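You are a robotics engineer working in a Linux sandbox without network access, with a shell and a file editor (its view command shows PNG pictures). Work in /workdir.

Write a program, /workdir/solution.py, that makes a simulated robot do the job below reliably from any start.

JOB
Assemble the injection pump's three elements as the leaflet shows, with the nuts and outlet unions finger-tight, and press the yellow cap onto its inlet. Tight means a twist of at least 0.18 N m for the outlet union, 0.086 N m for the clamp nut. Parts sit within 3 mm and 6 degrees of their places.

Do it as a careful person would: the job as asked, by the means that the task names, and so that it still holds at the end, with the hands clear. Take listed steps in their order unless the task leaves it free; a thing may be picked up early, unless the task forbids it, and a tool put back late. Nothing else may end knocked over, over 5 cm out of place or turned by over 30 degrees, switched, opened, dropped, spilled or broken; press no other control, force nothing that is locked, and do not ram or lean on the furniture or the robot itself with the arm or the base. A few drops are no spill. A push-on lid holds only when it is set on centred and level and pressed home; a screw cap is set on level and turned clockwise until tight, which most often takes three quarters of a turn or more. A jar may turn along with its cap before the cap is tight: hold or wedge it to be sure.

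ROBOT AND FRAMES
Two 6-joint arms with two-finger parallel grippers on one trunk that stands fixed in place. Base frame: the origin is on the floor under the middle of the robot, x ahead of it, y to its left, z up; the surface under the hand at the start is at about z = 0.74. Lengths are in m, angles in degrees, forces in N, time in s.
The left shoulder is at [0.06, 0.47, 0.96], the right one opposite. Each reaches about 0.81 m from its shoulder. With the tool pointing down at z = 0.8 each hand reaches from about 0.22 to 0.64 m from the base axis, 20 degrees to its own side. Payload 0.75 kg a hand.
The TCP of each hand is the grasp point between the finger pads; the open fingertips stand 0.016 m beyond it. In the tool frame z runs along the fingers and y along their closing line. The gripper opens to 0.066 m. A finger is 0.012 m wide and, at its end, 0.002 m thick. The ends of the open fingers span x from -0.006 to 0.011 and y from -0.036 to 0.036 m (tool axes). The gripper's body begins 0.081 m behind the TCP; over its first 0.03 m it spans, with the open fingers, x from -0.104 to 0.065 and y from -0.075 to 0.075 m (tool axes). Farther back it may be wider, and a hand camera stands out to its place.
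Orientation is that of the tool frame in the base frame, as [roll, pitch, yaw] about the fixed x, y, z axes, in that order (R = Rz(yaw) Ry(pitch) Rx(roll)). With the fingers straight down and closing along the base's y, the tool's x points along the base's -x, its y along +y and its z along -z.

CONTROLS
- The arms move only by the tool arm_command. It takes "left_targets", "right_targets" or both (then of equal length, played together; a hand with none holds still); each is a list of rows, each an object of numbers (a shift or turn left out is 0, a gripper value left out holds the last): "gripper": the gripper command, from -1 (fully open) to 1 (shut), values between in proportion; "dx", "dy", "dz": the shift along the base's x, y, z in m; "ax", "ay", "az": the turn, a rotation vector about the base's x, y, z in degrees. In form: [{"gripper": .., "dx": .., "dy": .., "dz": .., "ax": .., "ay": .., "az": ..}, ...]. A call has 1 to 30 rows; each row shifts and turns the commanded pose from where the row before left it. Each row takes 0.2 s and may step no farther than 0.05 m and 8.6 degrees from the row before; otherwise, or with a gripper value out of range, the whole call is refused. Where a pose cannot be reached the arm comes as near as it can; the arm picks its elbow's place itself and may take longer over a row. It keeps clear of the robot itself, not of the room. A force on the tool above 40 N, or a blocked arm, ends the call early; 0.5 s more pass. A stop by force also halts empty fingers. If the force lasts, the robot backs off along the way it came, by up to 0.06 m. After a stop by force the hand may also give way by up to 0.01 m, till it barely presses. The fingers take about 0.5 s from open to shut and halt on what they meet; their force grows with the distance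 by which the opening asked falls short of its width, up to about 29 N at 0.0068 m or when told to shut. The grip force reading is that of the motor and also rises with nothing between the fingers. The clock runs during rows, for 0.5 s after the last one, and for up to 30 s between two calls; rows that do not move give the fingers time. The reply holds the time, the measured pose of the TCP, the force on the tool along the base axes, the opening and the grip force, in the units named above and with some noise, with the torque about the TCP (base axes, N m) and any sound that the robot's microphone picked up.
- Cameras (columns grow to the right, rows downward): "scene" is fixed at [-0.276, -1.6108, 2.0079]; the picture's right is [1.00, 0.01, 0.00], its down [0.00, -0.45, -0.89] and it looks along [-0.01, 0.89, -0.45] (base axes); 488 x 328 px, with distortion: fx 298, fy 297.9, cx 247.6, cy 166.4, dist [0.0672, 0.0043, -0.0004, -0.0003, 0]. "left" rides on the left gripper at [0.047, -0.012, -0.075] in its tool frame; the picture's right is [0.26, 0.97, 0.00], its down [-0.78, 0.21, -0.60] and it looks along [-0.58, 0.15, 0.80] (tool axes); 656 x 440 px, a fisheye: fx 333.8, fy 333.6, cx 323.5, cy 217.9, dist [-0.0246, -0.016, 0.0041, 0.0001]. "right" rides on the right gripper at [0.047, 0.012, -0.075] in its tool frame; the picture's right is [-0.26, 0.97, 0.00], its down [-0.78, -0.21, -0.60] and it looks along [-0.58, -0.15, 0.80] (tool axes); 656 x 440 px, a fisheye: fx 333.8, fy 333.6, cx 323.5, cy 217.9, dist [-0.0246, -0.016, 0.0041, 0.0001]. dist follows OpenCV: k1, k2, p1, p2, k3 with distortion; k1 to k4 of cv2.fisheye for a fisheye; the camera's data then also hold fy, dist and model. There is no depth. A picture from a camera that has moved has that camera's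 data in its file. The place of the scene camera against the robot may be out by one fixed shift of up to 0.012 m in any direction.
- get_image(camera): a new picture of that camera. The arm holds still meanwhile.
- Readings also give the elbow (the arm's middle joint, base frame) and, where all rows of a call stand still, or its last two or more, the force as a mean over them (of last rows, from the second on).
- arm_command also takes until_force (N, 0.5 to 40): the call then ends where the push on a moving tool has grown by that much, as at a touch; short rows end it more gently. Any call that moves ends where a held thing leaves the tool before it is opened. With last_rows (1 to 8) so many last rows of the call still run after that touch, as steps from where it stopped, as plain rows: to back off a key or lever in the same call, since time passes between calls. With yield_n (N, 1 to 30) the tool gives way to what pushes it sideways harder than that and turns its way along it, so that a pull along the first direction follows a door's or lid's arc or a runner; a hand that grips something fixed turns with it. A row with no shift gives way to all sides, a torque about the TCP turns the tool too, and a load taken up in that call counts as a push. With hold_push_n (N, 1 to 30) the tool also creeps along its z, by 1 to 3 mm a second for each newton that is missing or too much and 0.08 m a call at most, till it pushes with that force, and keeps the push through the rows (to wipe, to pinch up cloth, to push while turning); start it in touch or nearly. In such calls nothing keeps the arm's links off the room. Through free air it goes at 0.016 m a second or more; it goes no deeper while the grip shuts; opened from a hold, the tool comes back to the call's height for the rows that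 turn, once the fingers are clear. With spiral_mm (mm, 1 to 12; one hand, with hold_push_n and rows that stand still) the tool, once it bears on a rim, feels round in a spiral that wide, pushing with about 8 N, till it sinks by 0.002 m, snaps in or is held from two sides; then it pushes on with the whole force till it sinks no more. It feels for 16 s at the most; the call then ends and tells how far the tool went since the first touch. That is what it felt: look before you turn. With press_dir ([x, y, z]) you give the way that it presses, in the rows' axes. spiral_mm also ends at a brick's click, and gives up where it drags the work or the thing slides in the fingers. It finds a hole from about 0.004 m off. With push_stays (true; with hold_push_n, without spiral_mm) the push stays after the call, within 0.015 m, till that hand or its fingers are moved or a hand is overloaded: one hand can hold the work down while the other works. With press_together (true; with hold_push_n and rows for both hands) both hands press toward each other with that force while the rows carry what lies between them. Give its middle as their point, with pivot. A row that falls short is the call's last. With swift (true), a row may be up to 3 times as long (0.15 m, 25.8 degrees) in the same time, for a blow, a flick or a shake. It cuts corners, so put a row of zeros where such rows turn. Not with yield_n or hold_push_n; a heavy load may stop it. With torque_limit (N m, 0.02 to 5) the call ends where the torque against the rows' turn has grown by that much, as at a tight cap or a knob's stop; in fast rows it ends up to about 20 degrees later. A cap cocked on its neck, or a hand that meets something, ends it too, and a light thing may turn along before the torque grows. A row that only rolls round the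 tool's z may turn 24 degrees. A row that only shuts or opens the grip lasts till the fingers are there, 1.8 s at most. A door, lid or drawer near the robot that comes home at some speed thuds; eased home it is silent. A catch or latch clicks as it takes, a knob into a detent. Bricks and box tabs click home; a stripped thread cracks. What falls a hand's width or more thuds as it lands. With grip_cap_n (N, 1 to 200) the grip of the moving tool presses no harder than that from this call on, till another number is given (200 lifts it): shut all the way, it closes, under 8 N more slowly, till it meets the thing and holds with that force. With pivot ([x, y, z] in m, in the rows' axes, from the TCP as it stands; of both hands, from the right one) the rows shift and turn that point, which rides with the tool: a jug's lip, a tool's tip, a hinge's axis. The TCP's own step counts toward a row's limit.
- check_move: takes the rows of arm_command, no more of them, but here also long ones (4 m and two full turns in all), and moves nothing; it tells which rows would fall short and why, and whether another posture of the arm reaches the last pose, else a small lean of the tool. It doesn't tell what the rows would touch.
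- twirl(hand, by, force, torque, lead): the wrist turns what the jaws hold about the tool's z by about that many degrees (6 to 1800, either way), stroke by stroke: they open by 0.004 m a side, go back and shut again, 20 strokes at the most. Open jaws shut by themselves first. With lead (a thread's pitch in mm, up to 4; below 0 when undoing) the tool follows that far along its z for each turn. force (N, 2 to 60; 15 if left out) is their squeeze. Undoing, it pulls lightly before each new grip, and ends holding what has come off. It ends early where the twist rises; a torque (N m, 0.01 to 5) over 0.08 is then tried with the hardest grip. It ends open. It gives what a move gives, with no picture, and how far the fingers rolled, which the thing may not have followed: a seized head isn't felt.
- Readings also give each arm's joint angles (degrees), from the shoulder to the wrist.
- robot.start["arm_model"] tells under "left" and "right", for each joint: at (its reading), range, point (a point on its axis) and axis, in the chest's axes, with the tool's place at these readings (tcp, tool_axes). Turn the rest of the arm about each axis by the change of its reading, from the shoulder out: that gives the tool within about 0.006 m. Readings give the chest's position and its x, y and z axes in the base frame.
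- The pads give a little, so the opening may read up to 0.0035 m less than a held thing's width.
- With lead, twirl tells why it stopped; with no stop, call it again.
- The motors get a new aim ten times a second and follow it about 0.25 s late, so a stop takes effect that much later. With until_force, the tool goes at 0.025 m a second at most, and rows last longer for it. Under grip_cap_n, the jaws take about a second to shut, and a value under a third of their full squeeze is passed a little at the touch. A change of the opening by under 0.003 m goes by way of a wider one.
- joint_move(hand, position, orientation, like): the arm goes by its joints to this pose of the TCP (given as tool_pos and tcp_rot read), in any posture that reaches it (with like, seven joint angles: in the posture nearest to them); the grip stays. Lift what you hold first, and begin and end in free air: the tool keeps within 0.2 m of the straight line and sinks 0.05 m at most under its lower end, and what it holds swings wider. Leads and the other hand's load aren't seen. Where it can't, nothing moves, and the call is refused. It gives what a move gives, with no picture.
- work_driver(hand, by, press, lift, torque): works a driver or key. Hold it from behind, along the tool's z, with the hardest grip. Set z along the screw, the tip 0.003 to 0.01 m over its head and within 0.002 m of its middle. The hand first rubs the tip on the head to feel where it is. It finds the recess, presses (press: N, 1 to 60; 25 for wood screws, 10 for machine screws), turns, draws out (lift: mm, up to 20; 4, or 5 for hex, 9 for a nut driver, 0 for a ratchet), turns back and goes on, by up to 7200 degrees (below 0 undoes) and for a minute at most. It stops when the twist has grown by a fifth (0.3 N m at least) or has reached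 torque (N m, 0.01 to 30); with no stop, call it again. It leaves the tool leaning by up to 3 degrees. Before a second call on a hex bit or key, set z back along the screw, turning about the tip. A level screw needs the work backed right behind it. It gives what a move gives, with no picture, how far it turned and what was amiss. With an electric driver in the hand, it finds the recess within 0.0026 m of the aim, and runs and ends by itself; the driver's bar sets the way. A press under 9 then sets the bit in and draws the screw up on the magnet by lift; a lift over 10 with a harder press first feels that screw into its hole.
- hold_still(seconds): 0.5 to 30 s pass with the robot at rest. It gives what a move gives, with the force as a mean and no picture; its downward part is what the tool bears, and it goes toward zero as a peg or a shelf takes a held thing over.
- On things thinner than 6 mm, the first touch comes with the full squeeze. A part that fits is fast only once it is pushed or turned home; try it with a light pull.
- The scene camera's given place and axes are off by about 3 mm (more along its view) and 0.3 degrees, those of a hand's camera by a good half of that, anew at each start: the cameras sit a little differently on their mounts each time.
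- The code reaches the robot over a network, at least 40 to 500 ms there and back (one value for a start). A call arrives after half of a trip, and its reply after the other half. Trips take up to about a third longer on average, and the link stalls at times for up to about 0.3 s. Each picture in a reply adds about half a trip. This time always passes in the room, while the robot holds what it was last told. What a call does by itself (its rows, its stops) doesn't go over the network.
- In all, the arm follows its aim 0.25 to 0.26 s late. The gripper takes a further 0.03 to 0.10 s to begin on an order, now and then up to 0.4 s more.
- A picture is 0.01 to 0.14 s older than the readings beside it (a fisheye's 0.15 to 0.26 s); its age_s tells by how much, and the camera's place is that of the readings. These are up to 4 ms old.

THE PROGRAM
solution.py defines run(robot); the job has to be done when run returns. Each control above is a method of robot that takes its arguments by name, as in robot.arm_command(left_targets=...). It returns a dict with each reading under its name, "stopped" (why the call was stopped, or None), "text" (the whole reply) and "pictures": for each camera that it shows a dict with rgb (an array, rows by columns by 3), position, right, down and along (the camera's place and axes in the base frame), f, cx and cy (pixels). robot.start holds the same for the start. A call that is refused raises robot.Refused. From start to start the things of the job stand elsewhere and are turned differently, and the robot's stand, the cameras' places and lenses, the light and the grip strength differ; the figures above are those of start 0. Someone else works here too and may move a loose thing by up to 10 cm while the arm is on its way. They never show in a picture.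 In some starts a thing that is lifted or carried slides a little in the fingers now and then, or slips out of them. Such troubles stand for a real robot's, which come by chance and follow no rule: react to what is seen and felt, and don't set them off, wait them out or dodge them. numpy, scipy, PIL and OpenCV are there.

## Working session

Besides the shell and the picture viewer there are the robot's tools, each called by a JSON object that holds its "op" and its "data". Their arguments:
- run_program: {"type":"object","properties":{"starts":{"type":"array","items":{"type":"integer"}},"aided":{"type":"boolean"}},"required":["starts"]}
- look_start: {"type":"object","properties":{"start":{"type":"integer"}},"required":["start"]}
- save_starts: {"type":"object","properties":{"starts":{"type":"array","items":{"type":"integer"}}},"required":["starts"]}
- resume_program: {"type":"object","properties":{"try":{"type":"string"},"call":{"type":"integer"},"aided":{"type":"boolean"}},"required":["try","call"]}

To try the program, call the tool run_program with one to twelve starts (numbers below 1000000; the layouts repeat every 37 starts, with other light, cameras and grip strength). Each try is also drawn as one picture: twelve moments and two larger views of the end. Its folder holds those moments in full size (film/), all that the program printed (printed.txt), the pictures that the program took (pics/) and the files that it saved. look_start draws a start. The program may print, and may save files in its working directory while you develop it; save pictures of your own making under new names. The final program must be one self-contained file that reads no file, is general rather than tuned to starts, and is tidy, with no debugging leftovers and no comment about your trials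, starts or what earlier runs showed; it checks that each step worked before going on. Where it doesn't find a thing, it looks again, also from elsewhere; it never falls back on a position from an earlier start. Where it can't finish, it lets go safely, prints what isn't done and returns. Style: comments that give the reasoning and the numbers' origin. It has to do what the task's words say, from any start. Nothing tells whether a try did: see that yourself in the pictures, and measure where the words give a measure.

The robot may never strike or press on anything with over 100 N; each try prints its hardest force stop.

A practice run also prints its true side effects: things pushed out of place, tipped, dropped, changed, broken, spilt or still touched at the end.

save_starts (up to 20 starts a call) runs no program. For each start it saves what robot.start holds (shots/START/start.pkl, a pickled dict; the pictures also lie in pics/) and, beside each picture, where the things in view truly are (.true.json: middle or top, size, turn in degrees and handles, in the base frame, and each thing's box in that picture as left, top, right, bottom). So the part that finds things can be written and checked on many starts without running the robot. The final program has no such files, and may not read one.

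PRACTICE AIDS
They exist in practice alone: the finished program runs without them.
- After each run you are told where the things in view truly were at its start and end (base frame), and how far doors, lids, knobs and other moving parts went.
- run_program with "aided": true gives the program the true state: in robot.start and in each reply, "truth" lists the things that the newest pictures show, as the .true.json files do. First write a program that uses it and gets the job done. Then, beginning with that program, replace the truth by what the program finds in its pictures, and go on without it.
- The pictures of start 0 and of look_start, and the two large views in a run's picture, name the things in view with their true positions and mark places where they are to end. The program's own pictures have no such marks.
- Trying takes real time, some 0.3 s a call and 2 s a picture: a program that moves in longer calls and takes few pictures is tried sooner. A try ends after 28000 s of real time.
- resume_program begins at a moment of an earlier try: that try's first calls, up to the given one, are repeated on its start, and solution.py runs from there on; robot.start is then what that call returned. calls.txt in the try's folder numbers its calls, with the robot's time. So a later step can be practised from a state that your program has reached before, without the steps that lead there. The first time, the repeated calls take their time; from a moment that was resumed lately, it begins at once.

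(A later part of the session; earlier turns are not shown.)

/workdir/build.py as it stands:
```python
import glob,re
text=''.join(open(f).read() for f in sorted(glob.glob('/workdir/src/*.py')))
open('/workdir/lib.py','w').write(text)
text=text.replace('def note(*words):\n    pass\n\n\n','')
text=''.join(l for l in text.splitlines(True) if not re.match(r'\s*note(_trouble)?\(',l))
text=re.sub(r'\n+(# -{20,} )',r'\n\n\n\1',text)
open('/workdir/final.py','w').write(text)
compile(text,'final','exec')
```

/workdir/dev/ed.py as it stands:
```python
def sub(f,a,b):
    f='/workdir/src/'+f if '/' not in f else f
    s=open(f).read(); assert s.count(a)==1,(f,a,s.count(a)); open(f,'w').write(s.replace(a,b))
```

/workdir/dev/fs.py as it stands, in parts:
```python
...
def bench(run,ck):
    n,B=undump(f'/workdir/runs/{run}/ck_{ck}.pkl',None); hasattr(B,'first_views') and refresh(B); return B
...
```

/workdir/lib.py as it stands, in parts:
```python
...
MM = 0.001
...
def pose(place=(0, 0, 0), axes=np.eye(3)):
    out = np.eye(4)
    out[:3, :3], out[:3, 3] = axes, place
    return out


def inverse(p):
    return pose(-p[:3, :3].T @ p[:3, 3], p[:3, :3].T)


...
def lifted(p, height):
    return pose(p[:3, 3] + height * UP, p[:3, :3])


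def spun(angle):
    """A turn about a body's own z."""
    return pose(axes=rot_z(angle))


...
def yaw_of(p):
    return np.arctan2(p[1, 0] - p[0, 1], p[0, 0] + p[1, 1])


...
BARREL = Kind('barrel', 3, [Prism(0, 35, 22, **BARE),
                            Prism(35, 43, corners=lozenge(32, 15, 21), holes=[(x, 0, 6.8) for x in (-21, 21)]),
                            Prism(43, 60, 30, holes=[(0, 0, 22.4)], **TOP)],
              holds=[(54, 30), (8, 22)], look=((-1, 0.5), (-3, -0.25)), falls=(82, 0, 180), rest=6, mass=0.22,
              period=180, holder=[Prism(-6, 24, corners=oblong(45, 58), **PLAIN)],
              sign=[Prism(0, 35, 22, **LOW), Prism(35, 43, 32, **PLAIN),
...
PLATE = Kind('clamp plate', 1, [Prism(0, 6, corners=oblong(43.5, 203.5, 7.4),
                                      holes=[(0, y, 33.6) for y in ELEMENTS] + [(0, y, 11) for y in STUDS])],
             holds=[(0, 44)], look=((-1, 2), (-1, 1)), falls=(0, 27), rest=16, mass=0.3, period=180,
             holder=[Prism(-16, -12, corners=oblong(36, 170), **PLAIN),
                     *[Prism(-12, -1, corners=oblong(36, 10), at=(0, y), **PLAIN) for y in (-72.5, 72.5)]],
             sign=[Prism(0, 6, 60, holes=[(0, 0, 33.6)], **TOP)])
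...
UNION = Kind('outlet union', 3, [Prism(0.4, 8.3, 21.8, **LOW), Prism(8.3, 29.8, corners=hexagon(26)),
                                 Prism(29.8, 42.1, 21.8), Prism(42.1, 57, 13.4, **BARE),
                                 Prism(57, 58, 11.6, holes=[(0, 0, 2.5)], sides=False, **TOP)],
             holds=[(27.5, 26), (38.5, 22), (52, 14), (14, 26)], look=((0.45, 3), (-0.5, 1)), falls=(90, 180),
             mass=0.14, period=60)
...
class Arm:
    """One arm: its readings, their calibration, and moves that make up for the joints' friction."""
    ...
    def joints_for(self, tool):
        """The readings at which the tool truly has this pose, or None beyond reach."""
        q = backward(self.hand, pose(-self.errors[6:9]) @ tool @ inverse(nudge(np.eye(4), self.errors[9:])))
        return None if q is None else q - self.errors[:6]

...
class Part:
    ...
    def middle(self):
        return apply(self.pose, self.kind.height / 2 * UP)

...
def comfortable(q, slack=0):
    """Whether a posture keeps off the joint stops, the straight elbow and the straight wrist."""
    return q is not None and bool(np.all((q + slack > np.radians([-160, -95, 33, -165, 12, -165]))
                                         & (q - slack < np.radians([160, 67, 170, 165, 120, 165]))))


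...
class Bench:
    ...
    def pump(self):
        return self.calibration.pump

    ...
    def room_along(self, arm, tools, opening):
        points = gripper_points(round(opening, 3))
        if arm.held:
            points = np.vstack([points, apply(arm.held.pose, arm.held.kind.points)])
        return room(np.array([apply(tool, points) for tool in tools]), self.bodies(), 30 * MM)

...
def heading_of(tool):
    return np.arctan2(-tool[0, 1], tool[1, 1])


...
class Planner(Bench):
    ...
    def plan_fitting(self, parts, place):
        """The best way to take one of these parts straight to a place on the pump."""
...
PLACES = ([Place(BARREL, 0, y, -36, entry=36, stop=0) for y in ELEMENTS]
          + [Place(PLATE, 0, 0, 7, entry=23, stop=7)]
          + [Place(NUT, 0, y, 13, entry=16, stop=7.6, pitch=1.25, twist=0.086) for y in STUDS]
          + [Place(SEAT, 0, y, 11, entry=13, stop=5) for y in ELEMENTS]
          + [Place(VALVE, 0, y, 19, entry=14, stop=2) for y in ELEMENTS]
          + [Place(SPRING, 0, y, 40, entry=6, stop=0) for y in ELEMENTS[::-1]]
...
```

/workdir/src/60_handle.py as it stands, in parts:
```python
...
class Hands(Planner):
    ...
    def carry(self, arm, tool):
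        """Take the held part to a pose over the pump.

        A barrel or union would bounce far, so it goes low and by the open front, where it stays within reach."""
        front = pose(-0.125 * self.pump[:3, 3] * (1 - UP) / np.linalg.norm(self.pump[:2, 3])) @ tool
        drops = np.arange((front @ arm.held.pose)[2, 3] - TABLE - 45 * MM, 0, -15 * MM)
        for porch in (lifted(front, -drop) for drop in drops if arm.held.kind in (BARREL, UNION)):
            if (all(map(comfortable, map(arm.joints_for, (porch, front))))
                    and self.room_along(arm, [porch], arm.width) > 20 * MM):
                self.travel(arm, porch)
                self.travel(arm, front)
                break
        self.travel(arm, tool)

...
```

```bash
cd /workdir && cat dev/harness.py; cat src/30_arm.py
```

```text
import sys; sys.path[:0]=['/workdir','/workdir/dev']
import pickle,time,io,os,json,traceback
import lib
from lib import *
np.set_printoptions(precision=2,suppress=True,linewidth=170)
U6=np.repeat([1000,1/DEG],3)
TRUE_PUMP=np.array([0.565,0.030,0.863])
class Tap:
    """logs every call; pictures go to separate files"""
    cur=None
    def __init__(s,robot,n=0):
        s._r=robot; s.start=robot.start; s.Refused=robot.Refused; s.log=[]; s.t0=time.time(); s.state=robot.start; s.n=n; s.truth={}; s.wait=0; s.pics=0; Tap.cur=s
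    def __getattr__(s,name):
        f=getattr(s._r,name)
        def g(**k):
            t=time.time()
            try: r=f(**k)
            except s.Refused as e: s.n+=1; note('REFUSED',name,str(e)[:200]); raise
            s.n+=1; s.wait+=time.time()-t
            if 'left_tool_pos' in r: s.state=r
            if name=='get_image': s.last=r; s.pics+=1
            if r.get('heard') or r.get('stopped') or any('reach' in a for a in r): note('!!',name,r.get('heard'),r.get('stopped'),[a for a in r if 'reach' in a])
            s.log.append((s.n,name,{a:(b if not a.endswith('targets') else np.array([list(x.values()) for x in b],np.float32)) for a,b in k.items()},{a:b for a,b in r.items() if a not in('pictures','text') or (a=='text' and r.get('stopped'))},time.time()-t)); return r
        return g
    def save(s): pickle.dump(s.log,open('log.pkl','wb')); print('wall %.0f (robot %.0f) cpu %.0f calls %d pics %d MB %d'%(time.time()-s.t0,s.wait,time.process_time(),s.n,s.pics,__import__('resource').getrusage(0).ru_maxrss/1000))
KN={k.name:k for k in KINDS}
def pid(o):
    if isinstance(o,View) and hasattr(o,'n'): return 'view:%s:%d'%(getattr(o,'run',os.path.basename(os.getcwd())),o.n)
    if isinstance(o,Tap): return 'robot'
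    if isinstance(o,Kind): return 'kind:'+o.name
    if isinstance(o,Place): return 'plac:%d'%PLACES.index(o)
class P(pickle.Pickler): persistent_id=staticmethod(pid)
def dump(o,f):
    with open(f,'wb') as h: P(h).dump(o)
def undump(f,robot=None):
    u=pickle.Unpickler(open(f,'rb')); u.persistent_load=lambda p: robot if p=='robot' else firstview(p) if p[:4]=='view' else KN[p[5:]] if p[:4]=='kind' else PLACES[int(p[5:])] if p[:4]=='plac' else KN[p[5:]].holder; return u.load()
def firstview(p):
    _,run,n=p.split(':'); v=loadview(run,int(n)); v.run=run; v.stale=True; return v
def refresh(B):
    for v in B.first_views:
        a=B.arms[v.hand]; v.camera=a.tool_at(v.q,a.errors)@a.mount
def checkpoint(job,name,R): dump((R.n,job),'ck_%s.pkl'%name); note('== ck',name,'call',R.n,'t',R.state.get('t'),'wall',int(time.time()-R.t0))
def resume(robot,name=None):
    """finds the newest checkpoint of this start whose readings match robot.start"""
    import glob
    if not robot.start.get('t'): return Tap(robot),None,None
    st=os.getcwd().split('_')[-1]; best=None
    for f in sorted(glob.glob('/workdir/runs/*_%s/ck_%s.pkl'%(st,name or '*')),key=os.path.getmtime,reverse=True)[:300]:
        R=Tap(robot)
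        try: n,job=undump(f,R)
        except Exception as e: continue
        rep=max((a.reply for a in job.arms.values()),key=lambda r:r['t'])
        d=max(np.abs(np.array(rep[h+'_tool_pos'])-robot.start[h+'_tool_pos']).max() for h in HANDS)*1000+abs(rep['t']-robot.start['t'])/max(10,0.03*rep['t'])
        if best is None or d<best[0]-0.3: best=(d,f,R,n,job)
    if best is None or best[0]>8: raise SystemExit('no checkpoint for t=%s %s'%(robot.start['t'],best and best[:2]))
    d,f,R,n,job=best; R.n=n; Tap.cur=R; print('resumed from',f[14:],'%.1f'%d)
    job.__class__=Job; refresh(job)
    class Z: start=pickle.load(open('/workdir/shots/0/start.pkl','rb'))
    for k,v in Job(Z).__dict__.items(): job.__dict__.setdefault(k,v)
    for a in job.arms.values():
        for k,v in Arm(Z,a.hand).__dict__.items(): a.__dict__.setdefault(k,v)
        a.read(robot.start); a.aim=None; a.trim=np.zeros(6)
    return R,job,os.path.basename(f)[3:-4]
_look=Arm.look
def look(self):
    v=_look(self); R=self.robot
    if isinstance(R,Tap):
        v.n=R.n; v.truth=R.last.get('truth'); J=getattr(Tap,'job',None)
        os.makedirs('v',exist_ok=True); dump(dict(hand=self.hand,picture=v.picture,camera=v.camera,clear=np.packbits(v.clear),q=v.q,tool=self.tool,width=self.width,held=self.held,truth=v.truth,mount=self.mount,
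            world=J and (J.pump,J.loose,list(J.built.values()),J.layout)),'v/%04d.pkl'%R.n)
    return v
Arm.look=look
def loadview(run,n):
    import glob
    d=undump(glob.glob(f'/workdir/runs/{run}*/v/%04d.pkl'%n if '_' not in run else f'/workdir/runs/{run}/v/%04d.pkl'%n)[0]); v=View(d['picture'],d['camera']); v.clear=np.unpackbits(d['clear']).reshape(440,656)
    for k in ('hand','q','tool','width','held','truth','mount','world'): setattr(v,k,d.get(k))
    v.n=n; return v
def viewlist(run):
    import glob
    return sorted(int(os.path.basename(f)[:4]) for f in glob.glob(f'/workdir/runs/{run}*/v/*.pkl' if '_' not in run else f'/workdir/runs/{run}/v/*.pkl'))
def truth(v,name):
    T=v.reply.get('truth') if isinstance(v,Arm) else [t for w in v for t in w.truth or []] if isinstance(v,list) else getattr(v,'truth',None)
    return [(t['centre'],t['yaw'],t.get('tilt'),t['foot_top_z']) for t in (T or []) if name.split()[-1] in t['name'].split()[-1]]
def fmt(x): return ('%.2f'%x if abs(x)>0.07 or x==0 else '%.4f'%x) if isinstance(x,float) else '['+' '.join('%.1f'%y for y in x.round(1)+0)+']' if isinstance(x,np.ndarray) else str(x)
OUT=[None]
def note(*w):
    line='%s '%(Tap.cur.n if Tap.cur else '')+' '.join(map(fmt,w))
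    if OUT[0]: OUT[0].write(line+'\n'); OUT[0].flush()
    else: print(line)
def Truth(v,kind,placed,B):
    """true centre minus that of this pose (mm, pump axes); true yaw, tilt; true foot height over the pump's top"""
    T=truth(v,kind.name)
    if not T: return 'T-'
    q=apply(inverse(B.pump),apply(placed,kind.height/2*UP))+TRUE_PUMP
    t=min(T,key=lambda t:np.linalg.norm(np.array(t[0])-q)); d=(np.array(t[0])-q)*1000
    return 'T%s y%d t%s z%d'%(fmt(d),t[1],t[2],round((t[3][0]-TRUE_PUMP[2])*1000)) if np.linalg.norm(d)<130 else 'T--'
def note_trouble(B):
    note('TROUBLE',traceback.format_exc().strip().split('\n')[-1][:200],[l.split(' in ')[-1] for l in traceback.format_exc().split('\n') if 'File' in l])
    if Tap.cur: checkpoint(B,'trouble%d'%Tap.cur.n,Tap.cur)
    lost='was found' in traceback.format_exc().strip().split('\n')[-1]; Tap.lost=(getattr(Tap,'lost',0)+1)*lost
    if Tap.quick and Tap.lost>=Tap.quick: Tap.lost=0; raise RuntimeError('given up')
lib.note=note; lib.U6=U6; lib.Truth=Truth; lib.note_trouble=note_trouble
def full(robot,only=None,drops={},noscrew=(),limit=9e9,sole=()):
    """the whole job, going on after failures"""
    OUT[0]=open('notes.txt','w'); R,B,name=resume(robot); failed=[]
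    try:
        if B is None:
            Tap.job=B=Job(R); B.todo=list(range(len(PLACES))); B.survey(); note('missing',[k.name for k in B.missing()]); checkpoint(B,'survey',R)
        Tap.job=B
        for K in sole:
            import copy,random
            parts=[p for p in B.loose if p.kind is K]; parts.pop(random.randrange(len(parts))); K.count=1
            for p in parts: p.kind=copy.copy(K)
        if not hasattr(B,'todo'): B.todo=list(range(len(B.built),len(PLACES)))
        if name and name.startswith('trouble'): B.clear_hands()
        while B.todo:
            k=B.todo[0]; place=PLACES[k]
            if (only is None or k in only) and not any(f.kind is PLATE and place.kind is NUT or np.allclose(f.pose[:2,3],place.pose[:2,3]) and f.kind is not PLATE and place.kind is not PLATE for f in failed):
                note('-----',place.name); Tap.drop=drops.get(k); Tap.noscrew=k in noscrew
                try: B.mount(place)
                except Exception as e:
                    print('FAILED',place.name,repr(e)[:150]); note('FAILED',traceback.format_exc()); failed.append(place)
                    if not any(p.kind is place.kind for p in B.loose): place.kind.count-=1
                    try: B.clear_hands()
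                    except Exception as e: note('FAILED to clear',repr(e))
                    if len(failed)>3: break
                if time.time()-R.t0>limit: break
            B.todo.pop(0); checkpoint(B,'p%02d'%k,R)
        B.retire()
        print('built',len(B.built))
    finally: R.save()
_search=Bench.search
def search(self,*a,**k):
    import fcntl
    with open('/tmp/search%d.lock'%(os.getpid()%3),'w') as f:
        fcntl.flock(f,fcntl.LOCK_EX); return _search(self,*a,**k)
Bench.search=search

# practice drops, and leaving threads out
Tap.quick=False; Tap.drop=None; Tap.noscrew=False; Tap.armed=False
_insert=Job.insert; _follow=Arm.follow; _fasten=Job.fasten; _settle=Job.settle
def insert(self,plan,place):
    Tap.armed=Tap.drop is not None
    return _insert(self,plan,place)
def follow(self,path):
    if Tap.armed and self.held and len(path)>6 and Tap.drop>1: Tap.drop-=1
    elif Tap.armed and self.held and len(path)>6:
        cut=max(1,int(len(path)*Tap.drop)); Tap.drop=None; Tap.armed=False; held=self.held; aims=self.aims_for(path[:cut+2]); self.held=None
        try: self.play(aims,[0]*(cut-1)+[min(self.width+12*MM,FULL_OPENING)]*(len(aims)-cut+1))
        finally: self.held=held; note('DROP',held.kind.name,apply(self.tool,PAD)/MM)
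        raise Trouble('practice drop')
    return _follow(self,path)
def fasten(self,plan,place):
    if Tap.noscrew: self.let_go(plan.arm); return True
    return _fasten(self,plan,place)
def settle(self,plan,place,fast):
    if Tap.noscrew: return self.record(place,Part(place.kind,lifted(place.pose,place.stop)))
    return _settle(self,plan,place,fast)
Job.insert=insert; Arm.follow=follow; Job.fasten=fasten; Job.settle=settle
# ---------------------------------------------------------------- one arm and its camera

# The joints are springs with friction: a joint rests up to BAND to either side of its command plus its
# sag, and creeps toward the middle. Measured with small steps; the load is that of these three masses.
MASSES = (0.8, 0.9, 0.35)       # kg at the elbow, the wrist and the TCP
SAG = np.array([0, 0.156, 0.104, 0, 0.6, 0]) * DEG      # per N m
BAND = np.array([0.13, 0.12, 0.28, 0.11, 0.12, 0.15]) * DEG
BAND_GROWTH = np.array([0, 0.084, 0, 0, 0, 0]) * DEG    # per N m
EMPTY = 3 * MM                  # jaws nearer than this hold nothing


class Arm:
    """One arm: its readings, their calibration, and moves that make up for the joints' friction."""

    def __init__(self, robot, hand):
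        self.robot, self.hand = robot, hand
        self.errors = np.zeros(15)      # joint offsets, shift of the shoulder, twist of the gripper
        self.heard = ''                 # sounds since this was last cleared
        self.read(robot.start)
        self.aim = None                 # commanded joint angles, while they are known
        self.read_mount = inverse(forward(hand, self.q)) @ read_camera(robot.start['pictures'][hand])
        self.mount = self.read_mount    # the camera's true place on the gripper
        self.opening = FULL_OPENING     # as commanded
        self.trim = np.zeros(6)         # sag that the model misses in this posture, with this load
        self.held = None                # the part in the jaws, with its pose in the tool frame
        self.parked = False

    def read(self, reply):
        self.reply = reply
        self.heard += str(reply.get('heard', ''))
        self.q = read_joints(reply, self.hand)
        self.width = reply[self.hand + '_grip_width']

    def tool_at(self, q, errors):
        return pose(errors[6:9]) @ forward(self.hand, q + errors[:6]) @ nudge(np.eye(4), errors[9:])

    @property
    def tool(self):
        return self.tool_at(self.q, self.errors)

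    def joints_for(self, tool):
        """The readings at which the tool truly has this pose, or None beyond reach."""
        q = backward(self.hand, pose(-self.errors[6:9]) @ tool @ inverse(nudge(np.eye(4), self.errors[9:])))
        return None if q is None else q - self.errors[:6]

    def statics(self, q):
        """Per joint, the sag and the half width of the friction band in this posture."""
        def energy(angles):
            tool, elbow, wrist = chain(self.hand, angles)
            return 9.81 * (np.dot(MASSES, [elbow[2], wrist[2], tool[2, 3]]) + burden * apply(tool, centre)[2])

        burden, centre = (self.held.kind.mass, self.held.pose[:3, 3]) if self.held else (0, PAD)
        load = np.array([energy(q) - energy(q + d) for d in np.eye(6) * 1e-5]) / 1e-5
        return SAG * load + self.trim, BAND + BAND_GROWTH * np.abs(load)

    def look(self):
        # A picture is up to 0.26 s older than its readings, so the arm must have come to rest.
        self.rest()
        picture = self.robot.get_image(camera=self.hand)['pictures'][self.hand]
        # The arm may creep on after a move, and the picture's own data are the newest reading.
        self.q = refine_joints(self.hand, self.q, read_camera(picture) @ inverse(self.read_mount))
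        view = View(picture, self.tool @ self.mount)
        view.q = self.q
        self.mask_fingers(view)
        return view

    def mask_fingers(self, view):
        view.uncover()
        for hull in finger_hulls(self.width):
            view.cover(apply(inverse(self.mount), hull), 3)

    def measure_mount(self, views):
        """Find the camera's true place from the open fingers, which stay sharp in a blend of pictures."""
        blend = View(dict(views[0].picture, rgb=np.mean([view.rgb for view in views], 0)), self.read_mount)
        fits = [Fit([blend], finger_edges(FULL_OPENING), pose(shift), firm(2.5 * MM, 0.15 * DEG), centre=np.eye(4))
                for shift in itertools.product((-2.4 * MM, 0, 2.4 * MM), repeat=3)]
        best = max(fits, key=lambda fit: fit.match)
        self.mount = inverse(best.pose) @ self.read_mount
        for view in views:
            view.camera = self.tool_at(view.q, self.errors) @ self.mount
            self.mask_fingers(view)
        return best.match > 0.8

    def order(self, control, **arguments):
        """Make a call. It is trouble if the call is refused or cut short, or if the jaws lose their part."""
        self.aim, self.parked = None, False
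        try:
            self.read(control(**arguments))
        except self.robot.Refused as refusal:
            raise Trouble('a move was refused: %s' % refusal)
        # Jaws that slide off a tight nut end the call too, which is no trouble.
        if self.reply['stopped'] and 'left the tool' not in self.reply['stopped']:
            raise Trouble(self.reply['stopped'])
        self.check_hold()

    def check_hold(self):
        if self.held and (self.width < EMPTY or 'left the tool' in str(self.reply['stopped'])):
            raise Trouble('the %s slipped out' % self.held.kind.name)

    def jump(self, aim):
        """Command joint angles outright. Rows only add to the last command, which no reading gives."""
        tool = forward(self.hand, aim)
        angles = Rotation.from_matrix(tool[:3, :3]).as_euler('xyz', degrees=True)
        self.order(self.robot.joint_move, hand=self.hand, position=list(tool[:3, 3]), orientation=list(angles),
                   like=list(np.insert(aim / DEG, 2, 0.0)))
        self.aim = aim

    def rest(self):
        """Put each command in the middle of its band, so that the arm stays where it is."""
        try:
            self.jump(self.q - self.statics(self.q)[0])
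        except Trouble:
            # Against a joint's stop or a thing this can fail. The command is then at the readings, or near.
            self.aim = self.q
            self.check_hold()

    def play(self, aims, openings=None, **options):
        """Command these joint angles, one row each (split where a row would be too long)."""
        if self.aim is None:
            self.rest()
        rows, last, before = [], self.aim, forward(self.hand, self.aim)
        # Shift, turn, and any one joint's step: with a longer one the robot might take another posture.
        longest = np.array([40 * MM, 8.5 * DEG, 12 * DEG]) * [1, *[2.4 if options.get('swift') else 1] * 2]
        for aim, self.opening in zip(aims, openings or [self.opening] * len(aims)):
            twist = gap(forward(self.hand, aim), before)
            whole = [*np.linalg.norm(twist.reshape(2, 3), axis=1), np.abs(aim - last).max()]
            for last in np.linspace(last, aim, int((whole / longest).max()) + 2)[1:]:
                after = forward(self.hand, last)
                step = gap(after, before) * np.repeat([1, 1 / DEG], 3)
                rows.append(dict(zip(('dx', 'dy', 'dz', 'ax', 'ay', 'az'), map(float, step)),
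                                 gripper=float(np.clip(1 - 2 * self.opening / FULL_OPENING, -1, 1))))
                before = after
        for k in range(0, len(rows), 30):
            self.order(self.robot.arm_command, **{self.hand + '_targets': rows[k:k + 30]}, **options)
        # The robot shortens a command that it cannot reach, and it moves one that presses by itself.
        if not ('hold_push_n' in options or self.reply['stopped'] or any('out of reach' in key for key in self.reply)):
            self.aim = last

    def jaws(self, opening):
        if self.aim is None:
            self.rest()
        self.play([self.aim], [opening])

    def press(self, force):
        self.rest()
        self.play([self.aim] * 8, hold_push_n=force, press_dir=[0, 0, -1])

    def aims_for(self, path, slack=0.03 * DEG):
        """Commands for a run of joint angles: each joint's command leads it in the way it has to go."""
        aims, reached, way = [], self.q, np.zeros(6)
        for q in path:
            moving = np.abs(q - reached) > slack
            way, reached = np.where(moving, np.sign(q - reached), way), np.where(moving, q, reached)
            sag, band = self.statics(reached)
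            aims.append(reached - sag + way * band)
        return aims

    def path_for(self, tools):
        path = [self.joints_for(tool) for tool in tools]
        if any(q is None for q in path):
            raise Trouble('a pose is out of reach')
        return path

    def follow(self, path):
        self.play(self.aims_for(path))

    def glide(self, tool, step=10 * MM):
        """Move along a straight line to a pose, easing in and out."""
        here = self.tool
        whole = gap(tool, here)
        count = int(1.5 * max(np.linalg.norm(whole[:3]) / step, np.linalg.norm(whole[3:]) / (5 * DEG))) + 2
        self.follow(self.path_for(nudge(here, share * whole) for share in eased(count)))

    def steer(self, tool, point, tolerance):
        """Joint angles that bring a point of the tool to a pose nearby, moving as few joints as will do.

        The wrist's joints move the tool in finer steps than the others, at the price of a slight tilt."""
        here = self.tool @ pose(point)
        slope = np.array([gap(self.tool_at(self.q + d, self.errors) @ pose(point), here)
                          for d in np.eye(6) * 1e-5]).T / 1e-5 / tolerance[:, None]
        miss = gap(tool @ pose(point), here) / tolerance
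        for joints in ([3, 4, 5], [0, 3, 4, 5], [1, 3, 4, 5], [2, 3, 4, 5], [0, 1, 3, 4, 5], [0, 2, 3, 4, 5]):
            step = np.zeros(6)
            step[joints] = np.linalg.lstsq(slope[:, joints], miss, rcond=None)[0]
            if np.abs(slope @ step - miss).max() < 0.6 and np.abs(step).max() < 3 * DEG:
                return self.q + step
        return self.path_for([tool])[0]

    def hone(self, tool, point, aside, high, radius=0):
        """Bring a point of the tool, and what lies within a radius of it, to its place.

        Every move scatters by 0.5 mm, and a loaded arm may stick or overshoot by 5 mm, so it may take a few."""
        tolerance = np.r_[aside, aside, high, [min(1 * DEG, aside / (radius + MM))] * 3]
        for again in range(4):
            miss = gap(tool @ pose(point), self.tool @ pose(point))
            note('hone', miss * U6)
            if again and np.linalg.norm(miss[:3]) > (12 if self.held else 5.4 - 0.8 * again) * MM:
                raise Trouble('the hand has met something')
            if np.linalg.norm([*miss[:2], miss[5] * radius]) < aside and abs(miss[2]) < high:
                return
            before, goal = self.q, self.steer(tool, point, tolerance)
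            self.follow([goal])
            # Part of a miss comes back every time, so a part of it is allowed for from now on.
            self.trim = self.trim + 0.4 * (self.q - goal) * (goal != before)
```

```bash
cd /workdir && grep -h "plate" runs/0{4[0-9],50}_*/printed.txt | grep -i slipped | wc -l; grep -l "plate slipped" runs/*/printed.txt; cat > dev/t_porch.py <<'EOF'
import sys; sys.path[:0]=['/workdir','/workdir/dev']
from fs import *
import glob
for run in ['051_start0','051_start21','051_start39','050_start52','050_start6','050_start13','050_start16','050_start24']:
    try: B=bench(run,'p02')
    except Exception as e: print(run,e); continue
    place=PLACES[3]; parts=[p for p in B.loose if p.kind is PLATE]
    plan=B.plan_fitting(parts,place); arm=plan.arm
    print(run,arm.hand,'rack',parts[0].pose[:3,3]/MM,'yaw',yaw_of(parts[0].pose)/DEG,'pump',B.pump[:3,3]/MM,'merit %.1f'%plan.merit)
    B.loose.remove(parts[0]); arm.held=Part(PLATE,inverse(plan.grip))
    turned=spun(yaw_of(inverse(B.pump)@plan.goal)); home=B.pump@place.pose@turned
    tool=lifted(home,place.entry+30*MM)@plan.grip
    print('  q pick',arm.joints_for(lifted(parts[0].pose@plan.grip,40*MM))/DEG,'q goal',arm.joints_for(tool)/DEG, 'heading',heading_of(tool)/DEG)
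    for d in (0.07,0.1,0.125,0.16):
        front=pose(-d*B.pump[:3,3]*(1-UP)/np.linalg.norm(B.pump[:2,3]))@tool
        drops=np.arange((front@arm.held.pose)[2,3]-TABLE-45*MM,0,-15*MM)
        out=[]
        for dr in drops:
            porch=lifted(front,-dr); q=arm.joints_for(porch)
            out.append('%s%d'%('c' if comfortable(q) else '-',B.room_along(arm,[porch],0.03)[0]/MM))
        q=arm.joints_for(front)
        print('  ',d,comfortable(q),None if q is None else (q/DEG).round(),out)
EOF
python3 dev/t_porch.py
```

```text
5
runs/042_start13/printed.txt
runs/043_start53/printed.txt
runs/045_start24/printed.txt
runs/045_start30/printed.txt
runs/050_start52/printed.txt
runs/051_start0/printed.txt
051_start0 right rack [ 662.45 -270.34  757.54] yaw 0.698494910979161 pump [572.67  39.51 863.28] merit -6.8
  q pick [   3.21   61.98   50.34   52.84   69.36 -117.09] q goal [ 35.55  58.91  31.79  37.64  58.69 -74.46] heading 90.54958978672137
   0.07 True [ 39.  41.  66.  46.  44. -86.] ['c-15', 'c-8', 'c-3', 'c-3', 'c0', 'c2', 'c14', 'c27', 'c30', 'c30']
   0.1 True [ 41.  36.  75.  49.  40. -89.] ['c-7', 'c-6', 'c6', 'c7', 'c8', 'c13', 'c19', 'c30', 'c30', 'c30']
   0.125 True [ 43.  32.  82.  52.  37. -92.] ['c11', 'c17', 'c19', 'c28', 'c30', 'c30', 'c30', 'c30', 'c30', 'c30']
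   0.16 True [ 46.  28.  90.  55.  33. -95.] ['c2', 'c5', 'c17', 'c30', 'c30', 'c30', 'c30', 'c30', 'c30', 'c30']
051_start21 right rack [ 648.83 -284.78  756.34] yaw -0.4162955736557506 pump [565.98  25.98 863.83] merit 3.2
  q pick [   2.29   59.69   54.48   53.33   66.55 -113.2 ] q goal [ 35.02  54.69  39.13  41.33  54.6  -72.44] heading 89.58104429010969
   0.07 True [ 39.  39.  69.  48.  42. -82.] ['c-17', 'c-8', 'c-4', 'c-3', 'c0', 'c2', 'c13', 'c27', 'c30', 'c30']
   0.1 True [ 41.  34.  78.  51.  38. -85.] ['c-6', 'c-6', 'c6', 'c7', 'c7', 'c13', 'c19', 'c30', 'c30', 'c30']
   0.125 True [ 43.  30.  84.  54.  35. -87.] ['c10', 'c16', 'c19', 'c27', 'c30', 'c30', 'c30', 'c30', 'c30', 'c30']
   0.16 True [ 46.  26.  92.  57.  31. -89.] ['c30', 'c30', 'c30', 'c30', 'c30', 'c30', 'c30', 'c30', 'c30', 'c30']
051_start39 right rack [ 655.72 -276.73  756.79] yaw 0.11529775992261103 pump [569.52  34.52 863.66] merit 0.9
  q pick [   3.5    59.84   54.84   52.21   65.85 -117.24] q goal [ 36.31  55.76  37.81  37.23  54.18 -74.18] heading 89.93446294998063
   0.07 True [ 40.  40.  68.  45.  41. -85.] ['c-18', 'c-8', 'c-3', 'c-3', 'c0', 'c2', 'c13', 'c27', 'c30', 'c30']
   0.1 True [ 42.  35.  77.  48.  37. -88.] ['c-6', 'c-6', 'c6', 'c7', 'c7', 'c13', 'c19', 'c30', 'c30', 'c30']
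   0.125 True [ 44.  31.  83.  51.  34. -90.] ['c-4', 'c0', 'c15', 'c27', 'c30', 'c30', 'c30', 'c30', 'c30', 'c30']
   0.16 True [ 47.  26.  91.  54.  31. -93.] ['c6', 'c10', 'c19', 'c30', 'c30', 'c30', 'c30', 'c30', 'c30', 'c30']
050_start52 right rack [ 649.05 -288.42  756.18] yaw -0.7965925523135409 pump [568.14  23.45 863.57] merit 3.6
  q pick [   0.63   59.23   54.98   57.22   66.79 -111.7 ] q goal [ 33.49  53.75  40.6   45.62  54.22 -71.42] heading 89.127187598903
   0.07 True [ 38.  38.  70.  53.  42. -81.] ['c-17', 'c-8', 'c-4', 'c-3', 'c0', 'c2', 'c14', 'c27', 'c30', 'c30']
   0.1 True [ 40.  33.  79.  55.  38. -84.] ['c-6', 'c-6', 'c6', 'c7', 'c7', 'c13', 'c19', 'c30', 'c30', 'c30']
   0.125 True [ 41.  30.  85.  58.  35. -86.] ['c10', 'c16', 'c19', 'c27', 'c30', 'c30', 'c30', 'c30', 'c30', 'c30']
   0.16 True [ 44.  25.  93.  61.  31. -88.] ['c30', 'c30', 'c30', 'c30', 'c30', 'c30', 'c30', 'c30', 'c30', 'c30']
050_start6 right rack [ 651.47 -274.58  756.76] yaw 0.31132521363123883 pump [562.93  34.65 862.66] merit 2.2
  q pick [   1.96   61.41   51.04   54.38   69.44 -112.34] q goal [ 34.41  57.02  34.86  41.79  58.09 -71.46] heading 90.31191543572501
   0.07 True [ 38.  40.  67.  49.  45. -82.] ['c-17', 'c-7', 'c-4', 'c-3', 'c0', 'c2', 'c14', 'c28', 'c30', 'c30']
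   0.1 True [ 40.  35.  76.  52.  41. -85.] ['c-6', 'c-6', 'c7', 'c7', 'c8', 'c13', 'c20', 'c30', 'c30', 'c30']
   0.125 True [ 42.  31.  82.  54.  38. -87.] ['c10', 'c16', 'c19', 'c28', 'c30', 'c30', 'c30', 'c30', 'c30', 'c30']
   0.16 True [ 45.  27.  90.  58.  34. -90.] ['c30', 'c30', 'c30', 'c30', 'c30', 'c30', 'c30', 'c30', 'c30', 'c30']Traceback (most recent call last):
  File "/workdir/dev/t_porch.py", line 9, in <module>
    print(run,arm.hand,'rack',parts[0].pose[:3,3]/MM,'yaw',yaw_of(parts[0].pose)/DEG,'pump',B.pump[:3,3]/MM,'merit %.1f'%plan.merit)
              ^^^^^^^^
AttributeError: 'NoneType' object has no attribute 'hand'
```

```bash
cd /workdir && for d in runs/04[2-8]_* runs/05*_*; do [ -f $d/notes.txt ] && echo -n "$(basename $d): $(grep -A1 -- '----- clamp plate' $d/notes.txt | tail -1 | cut -c1-40); "; done; echo; grep -A25 -- '----- clamp plate' runs/050_start13/notes.txt | cut -c1-200; cat runs/050_start13/printed.txt
```

```text
042_start13: 275 plan -inf; 042_start16: 164 plan 3.95; 042_start2: ; 042_start3: ; 042_start38: 191 plan 3.55; 042_start4: ; 042_start40: 159 plan 3.79; 042_start6: ; 043_start43: 163 plan 2.06; 043_start44: 165 plan 2.76; 043_start45: 164 plan -5.19; 043_start46: 162 plan 3.58; 043_start47: 160 plan 1.03; 043_start48: 163 plan -inf; 043_start49: 164 plan 2.47; 043_start50: 166 plan -inf; 043_start51: 201 plan -4.26; 043_start52: 158 plan 3.60; 043_start53: 163 plan 3.74; 043_start54: 156 plan 3.43; 044_start15: ; 044_start16: 73 plan 5.93; 044_start4: 73 plan 4.99; 044_start48: ; 044_start5: 73 plan 1.15; 044_start51: ; 044_start52: ; 044_start54: ; 044_start7: 73 plan 4.44; 045_start20: 169 plan 2.70; 045_start21: 169 plan 3.25; 045_start22: 163 plan -5.84; 045_start23: 173 plan -inf; 045_start24: 171 plan -inf; 045_start25: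 160 plan 2.30; 045_start26: 166 plan -inf; 045_start27: 161 plan 4.04; 045_start28: 162 plan 3.08; 045_start29: 154 plan 2.55; 045_start30: 180 plan 0.68; 045_start31: 215 plan 2.36; 046_start57: ; 046_start58: ; 046_start59: ; 046_start60: ; 046_start61: ; 046_start62: ; 046_start63: ; 046_start65: ; 047_start12: ; 047_start14: ; 047_start19: ; 047_start2: ; 047_start25: ; 047_start28: ; 047_start4: ; 047_start9: ; 048_start10: ; 048_start17: ; 048_start2: ; 048_start25: ; 048_start28: ; 048_start3: ; 048_start5: ; 048_start7: ; 050_start13: 165 plan -inf; 050_start16: 161 plan 4.03; 050_start24: 178 plan -inf; 050_start27: 179 plan 4.05; 050_start28: 162 plan 3.07; 050_start30: 191 plan 1.35; 050_start31: 356 plan 2.50; 050_start38: 184 plan 3.55; 050_start40: 156 plan 3.60; 050_start52: 223 plan 3.60; 050_start53: 157 plan 3.69; 050_start6: 154 plan 2.19; 051_start0: 371 plan -6.76; 051_start1: ; 051_start11: ; 051_start20: ; 051_start21: 277 plan 3.24; 051_start22: ; 051_start39: 298 plan 0.94; 051_start43: ; 051_start44: ; 051_start8: ; 
165 ----- clamp plate
165 plan -inf
166 fetch right outlet union 12.13 15.00 60.26 0.0497 0.0087
169 inspect [-0.2 0.4 0.4 -0.1 0.0 0.3] 0.67 242 T[-2.6 -0.2 2.0] y-78 t0 z-123
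170 hone [0.9 0.9 -2.8 -0.1 -0.2 -0.2]
171 hone [-1.1 0.5 -2.4 -0.2 0.3 -0.4]
172 hone [0.3 -0.2 -0.2 -0.3 -0.1 -0.2]
174 closed 25.40 [-0.6 0.1 0.1 0.2 0.1 0.4]
177 in hand [-0.2 -0.6 1.8 -0.1 -0.3 0.2] 0.59 353 T[-1.2 -0.5 -0.2] y-79 t0 z-85
177 carried [595.9 572.3 504.9 431.7 384.7 372.7 380.0 -338.7 -337.0 -296.3 -203.1 -85.9 -2.9 20.0 780.1 783.6 789.9 791.3 785.0 774.8 770.0]
180 in hand [-0.3 -0.2 0.3 0.2 0.0 0.4] 0.58 373 T[0.0 -0.4 -0.1] y-60 t1 z-95
181 hone [1.4 0.2 -0.7 0.1 0.0 -0.1]
182 down [-0.2 1.5 2.2 0.3 -0.3 0.1]
185 plan 2.35
185 fetch right clamp plate 2.35 50.73 90.26 0.25 0.0087
188 inspect [-0.5 0.6 1.3 -0.1 0.0 -0.1] 0.62 693 T[-0.8 -0.4 -0.5] y-90 t0 z-107
189 hone [1.1 1.4 -0.8 0.6 -0.1 -0.2]
190 hone [0.5 1.4 -0.8 0.5 0.0 -0.2]
191 hone [-0.1 0.5 0.4 0.2 0.4 0.1]
193 closed 43.70 [-1.2 -0.1 -1.9 0.0 0.0 0.1]
196 in hand [0.3 0.2 0.4 0.0 0.2 0.0] 0.66 847 T[-0.8 -0.4 -0.5] y-90 t1 z-73
196 carried [650.4 655.2 658.4 640.7 591.2 570.7 565.5 -277.0 -269.7 -202.7 -119.2 -6.8 26.5 33.1 795.7 816.4 882.3 930.3 958.7 945.1 924.7]
200 in hand [0.1 0.0 0.0 -0.1 0.0 0.0] 0.75 846 T[0.7 -0.4 -1.4] y-90 t1 z28
204 pump [-0.1 0.1 -0.3 0.0 0.1 0.0] 0.57 795
204 watched [0.5 -0.1 0.6 0.1 -0.2 0.2] 0.81 410
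204 hone [-1.9 2.7 1.9 1.1 0.5 -0.2]
valve seat at y = 50 mm: the valve seat slipped out
valve seat at y = 50 mm: the valve seat slipped out
built 19
wall 1527 (robot 1329) cpu 130 calls 754 pics 129 MB 298
```

```bash
cd /workdir && for r in 042_start13 043_start53 045_start24 045_start30 050_start52; do echo == $r; grep -B4 -A6 "plate slipped" runs/$r/notes.txt | grep -v hone | cut -c1-230; done
```

```text
== 042_start13
300 closed 43.80 [0.7 -0.8 0.8 -0.3 0.1 0.3]
301 !! arm_command None stopped in row 15 (right hand): the held thing left the tool; the commanded pose is now the measured one []
301 TROUBLE lib.Trouble: the clamp plate slipped out ['mount', 'attempt', 'bring', 'fetch', 'glide', 'follow', 'follow', 'play', 'order', 'check_hold']
301 == ck trouble301 call 301 t 739.70 wall 963
317   candidate clamp plate 0.96 0.00 [655.1 -277.9 760.6] 0.14 T[-1.0 -0.2 0.4] y-88 t0 z-107
317 found clamp plate 0.96 [655.1 -277.9 760.6]
317   candidate clamp plate 0.57 0.12 [657.0 -327.9 760.4] 0.14 T[-2.7 49.8 0.6] y-88 t0 z-107
317   candidate clamp plate 0.36 0.31 [653.4 -227.9 760.3] 0.15 T[0.4 -50.2 0.7] y-88 t0 z-107
317   candidate clamp plate 0.33 0.17 [662.6 -278.1 744.4] 0.09 T[-8.6 0.0 16.6] y-88 t0 z-107
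== 043_start53
171 closed 43.80 [0.0 -0.7 0.8 -0.5 0.1 0.0]
174 in hand [-0.2 -0.2 2.1 0.0 -0.3 0.5] 0.55 846 T[0.7 0.9 -1.1] y-89 t1 z-74
174 carried [644.2 649.1 652.5 634.7 584.3 563.4 558.0 -280.3 -272.9 -205.5 -121.3 -8.0 25.6 32.2 794.8 815.3 880.7 928.5 956.9 943.5 923.3]
175 !! arm_command None stopped in row 10 (right hand): the held thing left the tool; the commanded pose is now the measured one []
175 TROUBLE <run_path>.Trouble: the clamp plate slipped out ['mount', 'attempt', 'insert', 'insert', 'carry', 'travel', 'follow', 'follow', 'play', 'order', 'check_hold']
175 == ck trouble175 call 175 t 300.20 wall 349
191   candidate clamp plate 0.83 0.00 [686.1 -267.3 741.9] 0.21 T[-1.0 1.0 1.3] y-90 t0 z-123
191 found clamp plate 0.83 [686.1 -267.3 741.9]
191   candidate clamp plate 0.56 0.00 [685.7 -217.4 741.9] 0.11 T[-0.8 -48.9 1.2] y-90 t0 z-123
191   candidate clamp plate 0.55 0.00 [686.6 -317.4 741.7] 0.13 T[-1.2 51.1 1.5] y-90 t0 z-123
191 plan -inf
== 045_start24
197 closed 43.40 [-0.9 -1.0 -0.1 -0.2 -0.2 0.2]
200 in hand [0.3 0.6 0.8 0.2 0.1 0.1] 0.74 837 T[-2.1 0.3 -2.7] y-89 t1 z-75
200 carried [655.8 660.5 662.8 644.5 594.2 573.5 568.2 -274.4 -267.0 -199.8 -116.0 -3.3 30.1 36.8 796.5 817.4 883.3 931.0 958.8 944.9 924.2]
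201 !! arm_command None stopped in row 9 (right hand): the held thing left the tool; the commanded pose is now the measured one []
201 TROUBLE lib.Trouble: the clamp plate slipped out ['mount', 'attempt', 'insert', 'insert', 'carry', 'travel', 'follow', 'follow', 'play', 'order', 'check_hold']
201 == ck trouble201 call 201 t 399.90 wall 461
217   candidate clamp plate 0.86 0.00 [665.8 -274.5 761.1] 0.0690 T[-0.8 -0.6 -0.9] y-91 t0 z-107
217 found clamp plate 0.86 [665.8 -274.5 761.1]
217   candidate clamp plate 0.80 0.00 [665.8 -274.5 761.1] 0.22 T[-0.8 -0.6 -0.9] y-91 t0 z-107
217   candidate clamp plate 0.80 0.00 [665.8 -274.5 761.2] 0.22 T[-0.8 -0.6 -1.0] y-91 t0 z-107
217   candidate clamp plate 0.78 0.00 [665.8 -274.5 761.2] 0.20 T[-0.8 -0.6 -1.0] y-91 t0 z-107
== 045_start30
191 in hand [-0.3 1.2 3.0 17.7 1.5 3.0] 0.44 1034 T[2.4 -46.9 -16.1] y-87 t17 z-113
191 TROUBLE lib.Trouble: a pose is out of reach ['mount', 'attempt', 'insert', 'insert', 'carry', 'travel', 'path_for']
191 == ck trouble191 call 191 t 341.90 wall 436
193 !! arm_command None stopped in row 14 (right hand): the held thing left the tool; the commanded pose is now the measured one []
193 TROUBLE lib.Trouble: the clamp plate slipped out ['mount', 'clear_hands', 'withdraw', 'glide', 'follow', 'follow', 'play', 'order', 'check_hold']
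193 == ck trouble193 call 193 t 348.90 wall 442
209   candidate clamp plate 0.79 0.00 [709.1 -279.3 745.0] 0.93 T[0.4 0.7 -0.9] y-88 t0 z-123
209 found clamp plate 0.79 [709.1 -279.3 745.0]
209   candidate clamp plate 0.79 0.00 [709.1 -279.3 745.0] 0.93 T[0.4 0.7 -0.9] y-88 t0 z-123
209   candidate clamp plate 0.78 0.00 [709.1 -279.3 745.0] 0.93 T[0.4 0.7 -0.9] y-88 t0 z-123
209   candidate clamp plate 0.78 0.00 [709.1 -279.3 745.0] 0.90 T[0.4 0.7 -0.9] y-88 t0 z-123
== 050_start52
231 closed 44.00 [-0.1 -0.9 0.4 -0.4 -0.1 0.2]
234 in hand [0.2 1.7 0.8 0.1 -0.1 0.0] 0.62 842 T[-1.1 -1.0 -0.1] y-90 t1 z-75
234 carried [648.3 653.9 658.8 634.0 598.5 574.5 568.1 -289.7 -280.6 -237.7 -107.2 -26.4 14.9 23.5 793.6 817.0 862.6 937.9 957.2 945.7 923.6]
235 !! arm_command None stopped in row 12 (right hand): the held thing left the tool; the commanded pose is now the measured one []
235 TROUBLE lib.Trouble: the clamp plate slipped out ['mount', 'attempt', 'insert', 'insert', 'carry', 'travel', 'follow', 'follow', 'play', 'order', 'check_hold']
235 == ck trouble235 call 235 t 447.60 wall 552
251   candidate clamp plate 0.93 0.00 [671.9 -221.2 752.0] 26.09 T[-0.6 0.0 0.5] y-95 t26 z-123
251 found clamp plate 0.93 [671.9 -221.2 752.0]
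251   candidate clamp plate 0.93 0.00 [671.9 -221.2 752.1] 26.10 T[-0.5 0.0 0.5] y-95 t26 z-123
251   candidate clamp plate 0.91 0.00 [672.0 -221.2 751.8] 26.07 T[-0.7 0.0 0.7] y-95 t26 z-123
251   candidate clamp plate 0.58 0.00 [673.6 -206.7 751.9] 25.61 T[-2.0 -14.5 0.7] y-95 t26 z-123
```

```bash
cd /workdir && python3 - <<'EOF'
import sys; sys.path[:0]=['/workdir/dev']
from ed import sub
sub('src/60_handle.py','''        A barrel or union would bounce far, so it goes low and by the open front, where it stays within reach."""''','''        A large one would bounce far, so it goes low and by the open front, where it stays within reach."""''')
sub('src/60_handle.py','if arm.held.kind in (BARREL, UNION)):','if arm.held.kind in (BARREL, PLATE, UNION)):')
EOF
python3 build.py && cat > dev/t_porch.py <<'EOF'
import sys; sys.path[:0]=['/workdir','/workdir/dev']
from fs import *
def follow(self,path): self.q=path[-1]; print('     rows',len(path))
Arm.follow=follow
for run in ['051_start21','051_start39','050_start52','050_start6','050_start16','050_start30','050_start40']:
    B=bench(run,'p02')
    place=PLACES[3]; parts=[p for p in B.loose if p.kind is PLATE]
    plan=B.plan_fitting(parts,place); arm=plan.arm
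    print(run,arm.hand,'merit %.1f'%plan.merit)
    if run=='051_start21': print([(p.kind.name,(p.middle/MM).round()) for p in B.loose if p.middle[1]<0.1])
    B.loose.remove(parts[0]); arm.held=Part(PLATE,inverse(plan.grip)); arm.width=0.044
    arm.q=arm.joints_for(lifted(parts[0].pose@plan.grip,40*MM))
    turned=spun(yaw_of(inverse(B.pump)@plan.goal)); home=B.pump@place.pose@turned
    B.carry(arm,lifted(home,place.entry+30*MM)@plan.grip)
EOF
python3 dev/t_porch.py
```

```text
051_start21 right merit 3.2
[('outlet union', array([ 543., -233.,  769.])), ('outlet union', array([ 596., -201.,  770.])), ('outlet union', array([ 593., -288.,  770.])), ('clamp plate', array([ 649., -285.,  759.])), ('clamp nut', array([ 543., -336.,  745.])), ('clamp nut', array([ 575., -403.,  745.])), ('delivery spring', array([ 487., -231.,  755.])), ('delivery spring', array([ 494., -194.,  754.])), ('delivery spring', array([ 492., -298.,  754.]))]
 carried [649.7 654.1 643.6 573.2 509.3 450.9 441.1 -284.6 -276.7 -203.7 -74.4 -11.6 20.5 20.2 799.6 824.1 890.1 929.3 912.3 857.3 830.0]
     rows 17
 carried [441.2 441.2 441.2 441.2 441.1 441.1 441.1 20.7 21.8 22.8 23.1 22.7 21.7 20.2 834.2 845.2 860.6 878.0 895.0 909.7 923.8]
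     rows 8
 carried [443.5 459.8 485.9 515.1 541.0 559.2 566.0 21.2 27.1 33.6 36.0 33.5 28.6 26.0 924.3 926.8 929.5 930.0 928.1 925.2 923.8]
     rows 13
051_start39 right merit 0.9
 carried [656.6 660.9 649.4 577.7 513.2 454.5 444.7 -276.6 -268.5 -195.5 -66.8 -4.4 27.3 27.0 800.1 825.0 892.0 931.5 914.0 857.8 830.0]
     rows 17
 carried [444.8 444.7 444.7 444.6 444.6 444.6 444.7 27.4 28.3 29.3 29.9 29.3 28.3 27.0 833.4 842.3 855.2 885.7 900.2 912.3 923.7]
     rows 9
 carried [446.8 461.0 484.3 511.2 536.7 556.7 569.5 27.9 33.6 40.4 44.2 43.3 39.1 34.5 924.0 926.4 929.1 930.1 928.9 926.2 923.7]
     rows 14
050_start52 right merit 3.6
 carried [649.9 654.4 644.5 575.0 511.3 453.0 443.2 -288.3 -280.3 -207.0 -77.0 -13.8 18.5 18.3 799.4 823.9 889.9 929.3 912.3 857.3 830.0]
     rows 17
 carried [443.3 443.4 443.4 443.3 443.3 443.2 443.2 18.8 19.8 20.8 21.2 20.8 19.8 18.3 834.2 845.2 860.5 877.8 894.8 909.5 923.6]
     rows 8
 carried [445.6 461.9 488.0 517.1 543.1 561.3 568.1 19.2 25.0 31.2 33.5 30.9 26.0 23.5 924.0 926.5 929.1 929.6 927.7 925.0 923.6]
     rows 13
050_start6 right merit 2.2
 carried [652.3 656.6 644.8 572.2 507.1 448.0 438.2 -274.4 -266.4 -193.5 -65.4 -3.7 27.3 27.0 800.0 824.8 891.3 930.5 913.1 857.5 830.0]
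     rows 17
 carried [438.2 438.3 438.3 438.2 438.2 438.2 438.2 27.4 28.5 29.4 29.7 29.3 28.4 27.0 834.1 845.0 860.2 877.3 894.2 908.7 922.7]
     rows 8
 carried [440.2 454.7 478.4 505.4 530.8 550.4 562.9 27.9 33.8 40.8 44.7 43.7 39.4 34.7 923.1 925.6 928.3 929.4 928.1 925.3 922.7]
     rows 14
050_start16 right merit 4.0
 carried [644.5 649.0 638.3 566.8 502.1 443.0 433.2 -280.8 -272.8 -199.5 -70.3 -8.2 23.0 22.6 798.2 822.6 888.7 928.5 911.9 857.2 830.0]
     rows 17
 carried [433.2 433.3 433.3 433.2 433.2 433.1 433.2 23.1 24.1 25.1 25.4 25.0 24.1 22.6 834.2 845.1 860.3 877.4 894.3 908.8 922.8]
     rows 8
 carried [435.5 451.5 477.4 506.4 532.5 551.0 558.0 23.5 29.3 35.6 38.2 36.0 31.5 29.1 923.2 925.6 928.1 928.6 926.8 924.1 922.8]
     rows 13
050_start30 right merit 1.3
 carried [653.7 658.0 647.1 576.4 512.4 453.9 444.1 -282.3 -274.3 -201.5 -72.4 -9.5 22.8 22.6 800.9 825.5 891.6 930.2 912.9 857.5 830.0]
     rows 17
 carried [444.2 444.3 444.3 444.3 444.2 444.1 444.1 23.1 24.2 25.1 25.5 25.1 24.1 22.6 834.2 845.2 860.6 878.0 895.1 909.8 924.0]
     rows 8
 carried [446.2 460.8 484.6 511.8 537.1 556.6 569.0 23.5 29.4 36.3 39.9 38.6 33.9 29.0 924.4 926.9 929.7 930.8 929.4 926.7 924.0]
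     rows 14
050_start40 right merit 3.6
 carried [646.5 651.0 640.7 569.6 505.0 445.9 436.1 -282.0 -274.0 -200.6 -70.9 -8.2 23.5 23.2 796.6 821.0 887.5 927.9 911.6 857.2 830.0]
     rows 17
 carried [436.1 436.2 436.2 436.2 436.1 436.1 436.1 23.7 24.7 25.6 26.0 25.6 24.6 23.2 834.2 845.1 860.4 877.6 894.5 909.1 923.2]
     rows 8
 carried [438.4 454.6 480.6 509.7 535.7 554.0 560.9 24.1 30.0 36.5 39.2 36.9 32.3 29.8 923.6 926.1 928.7 929.2 927.3 924.5 923.2]
     rows 13
```

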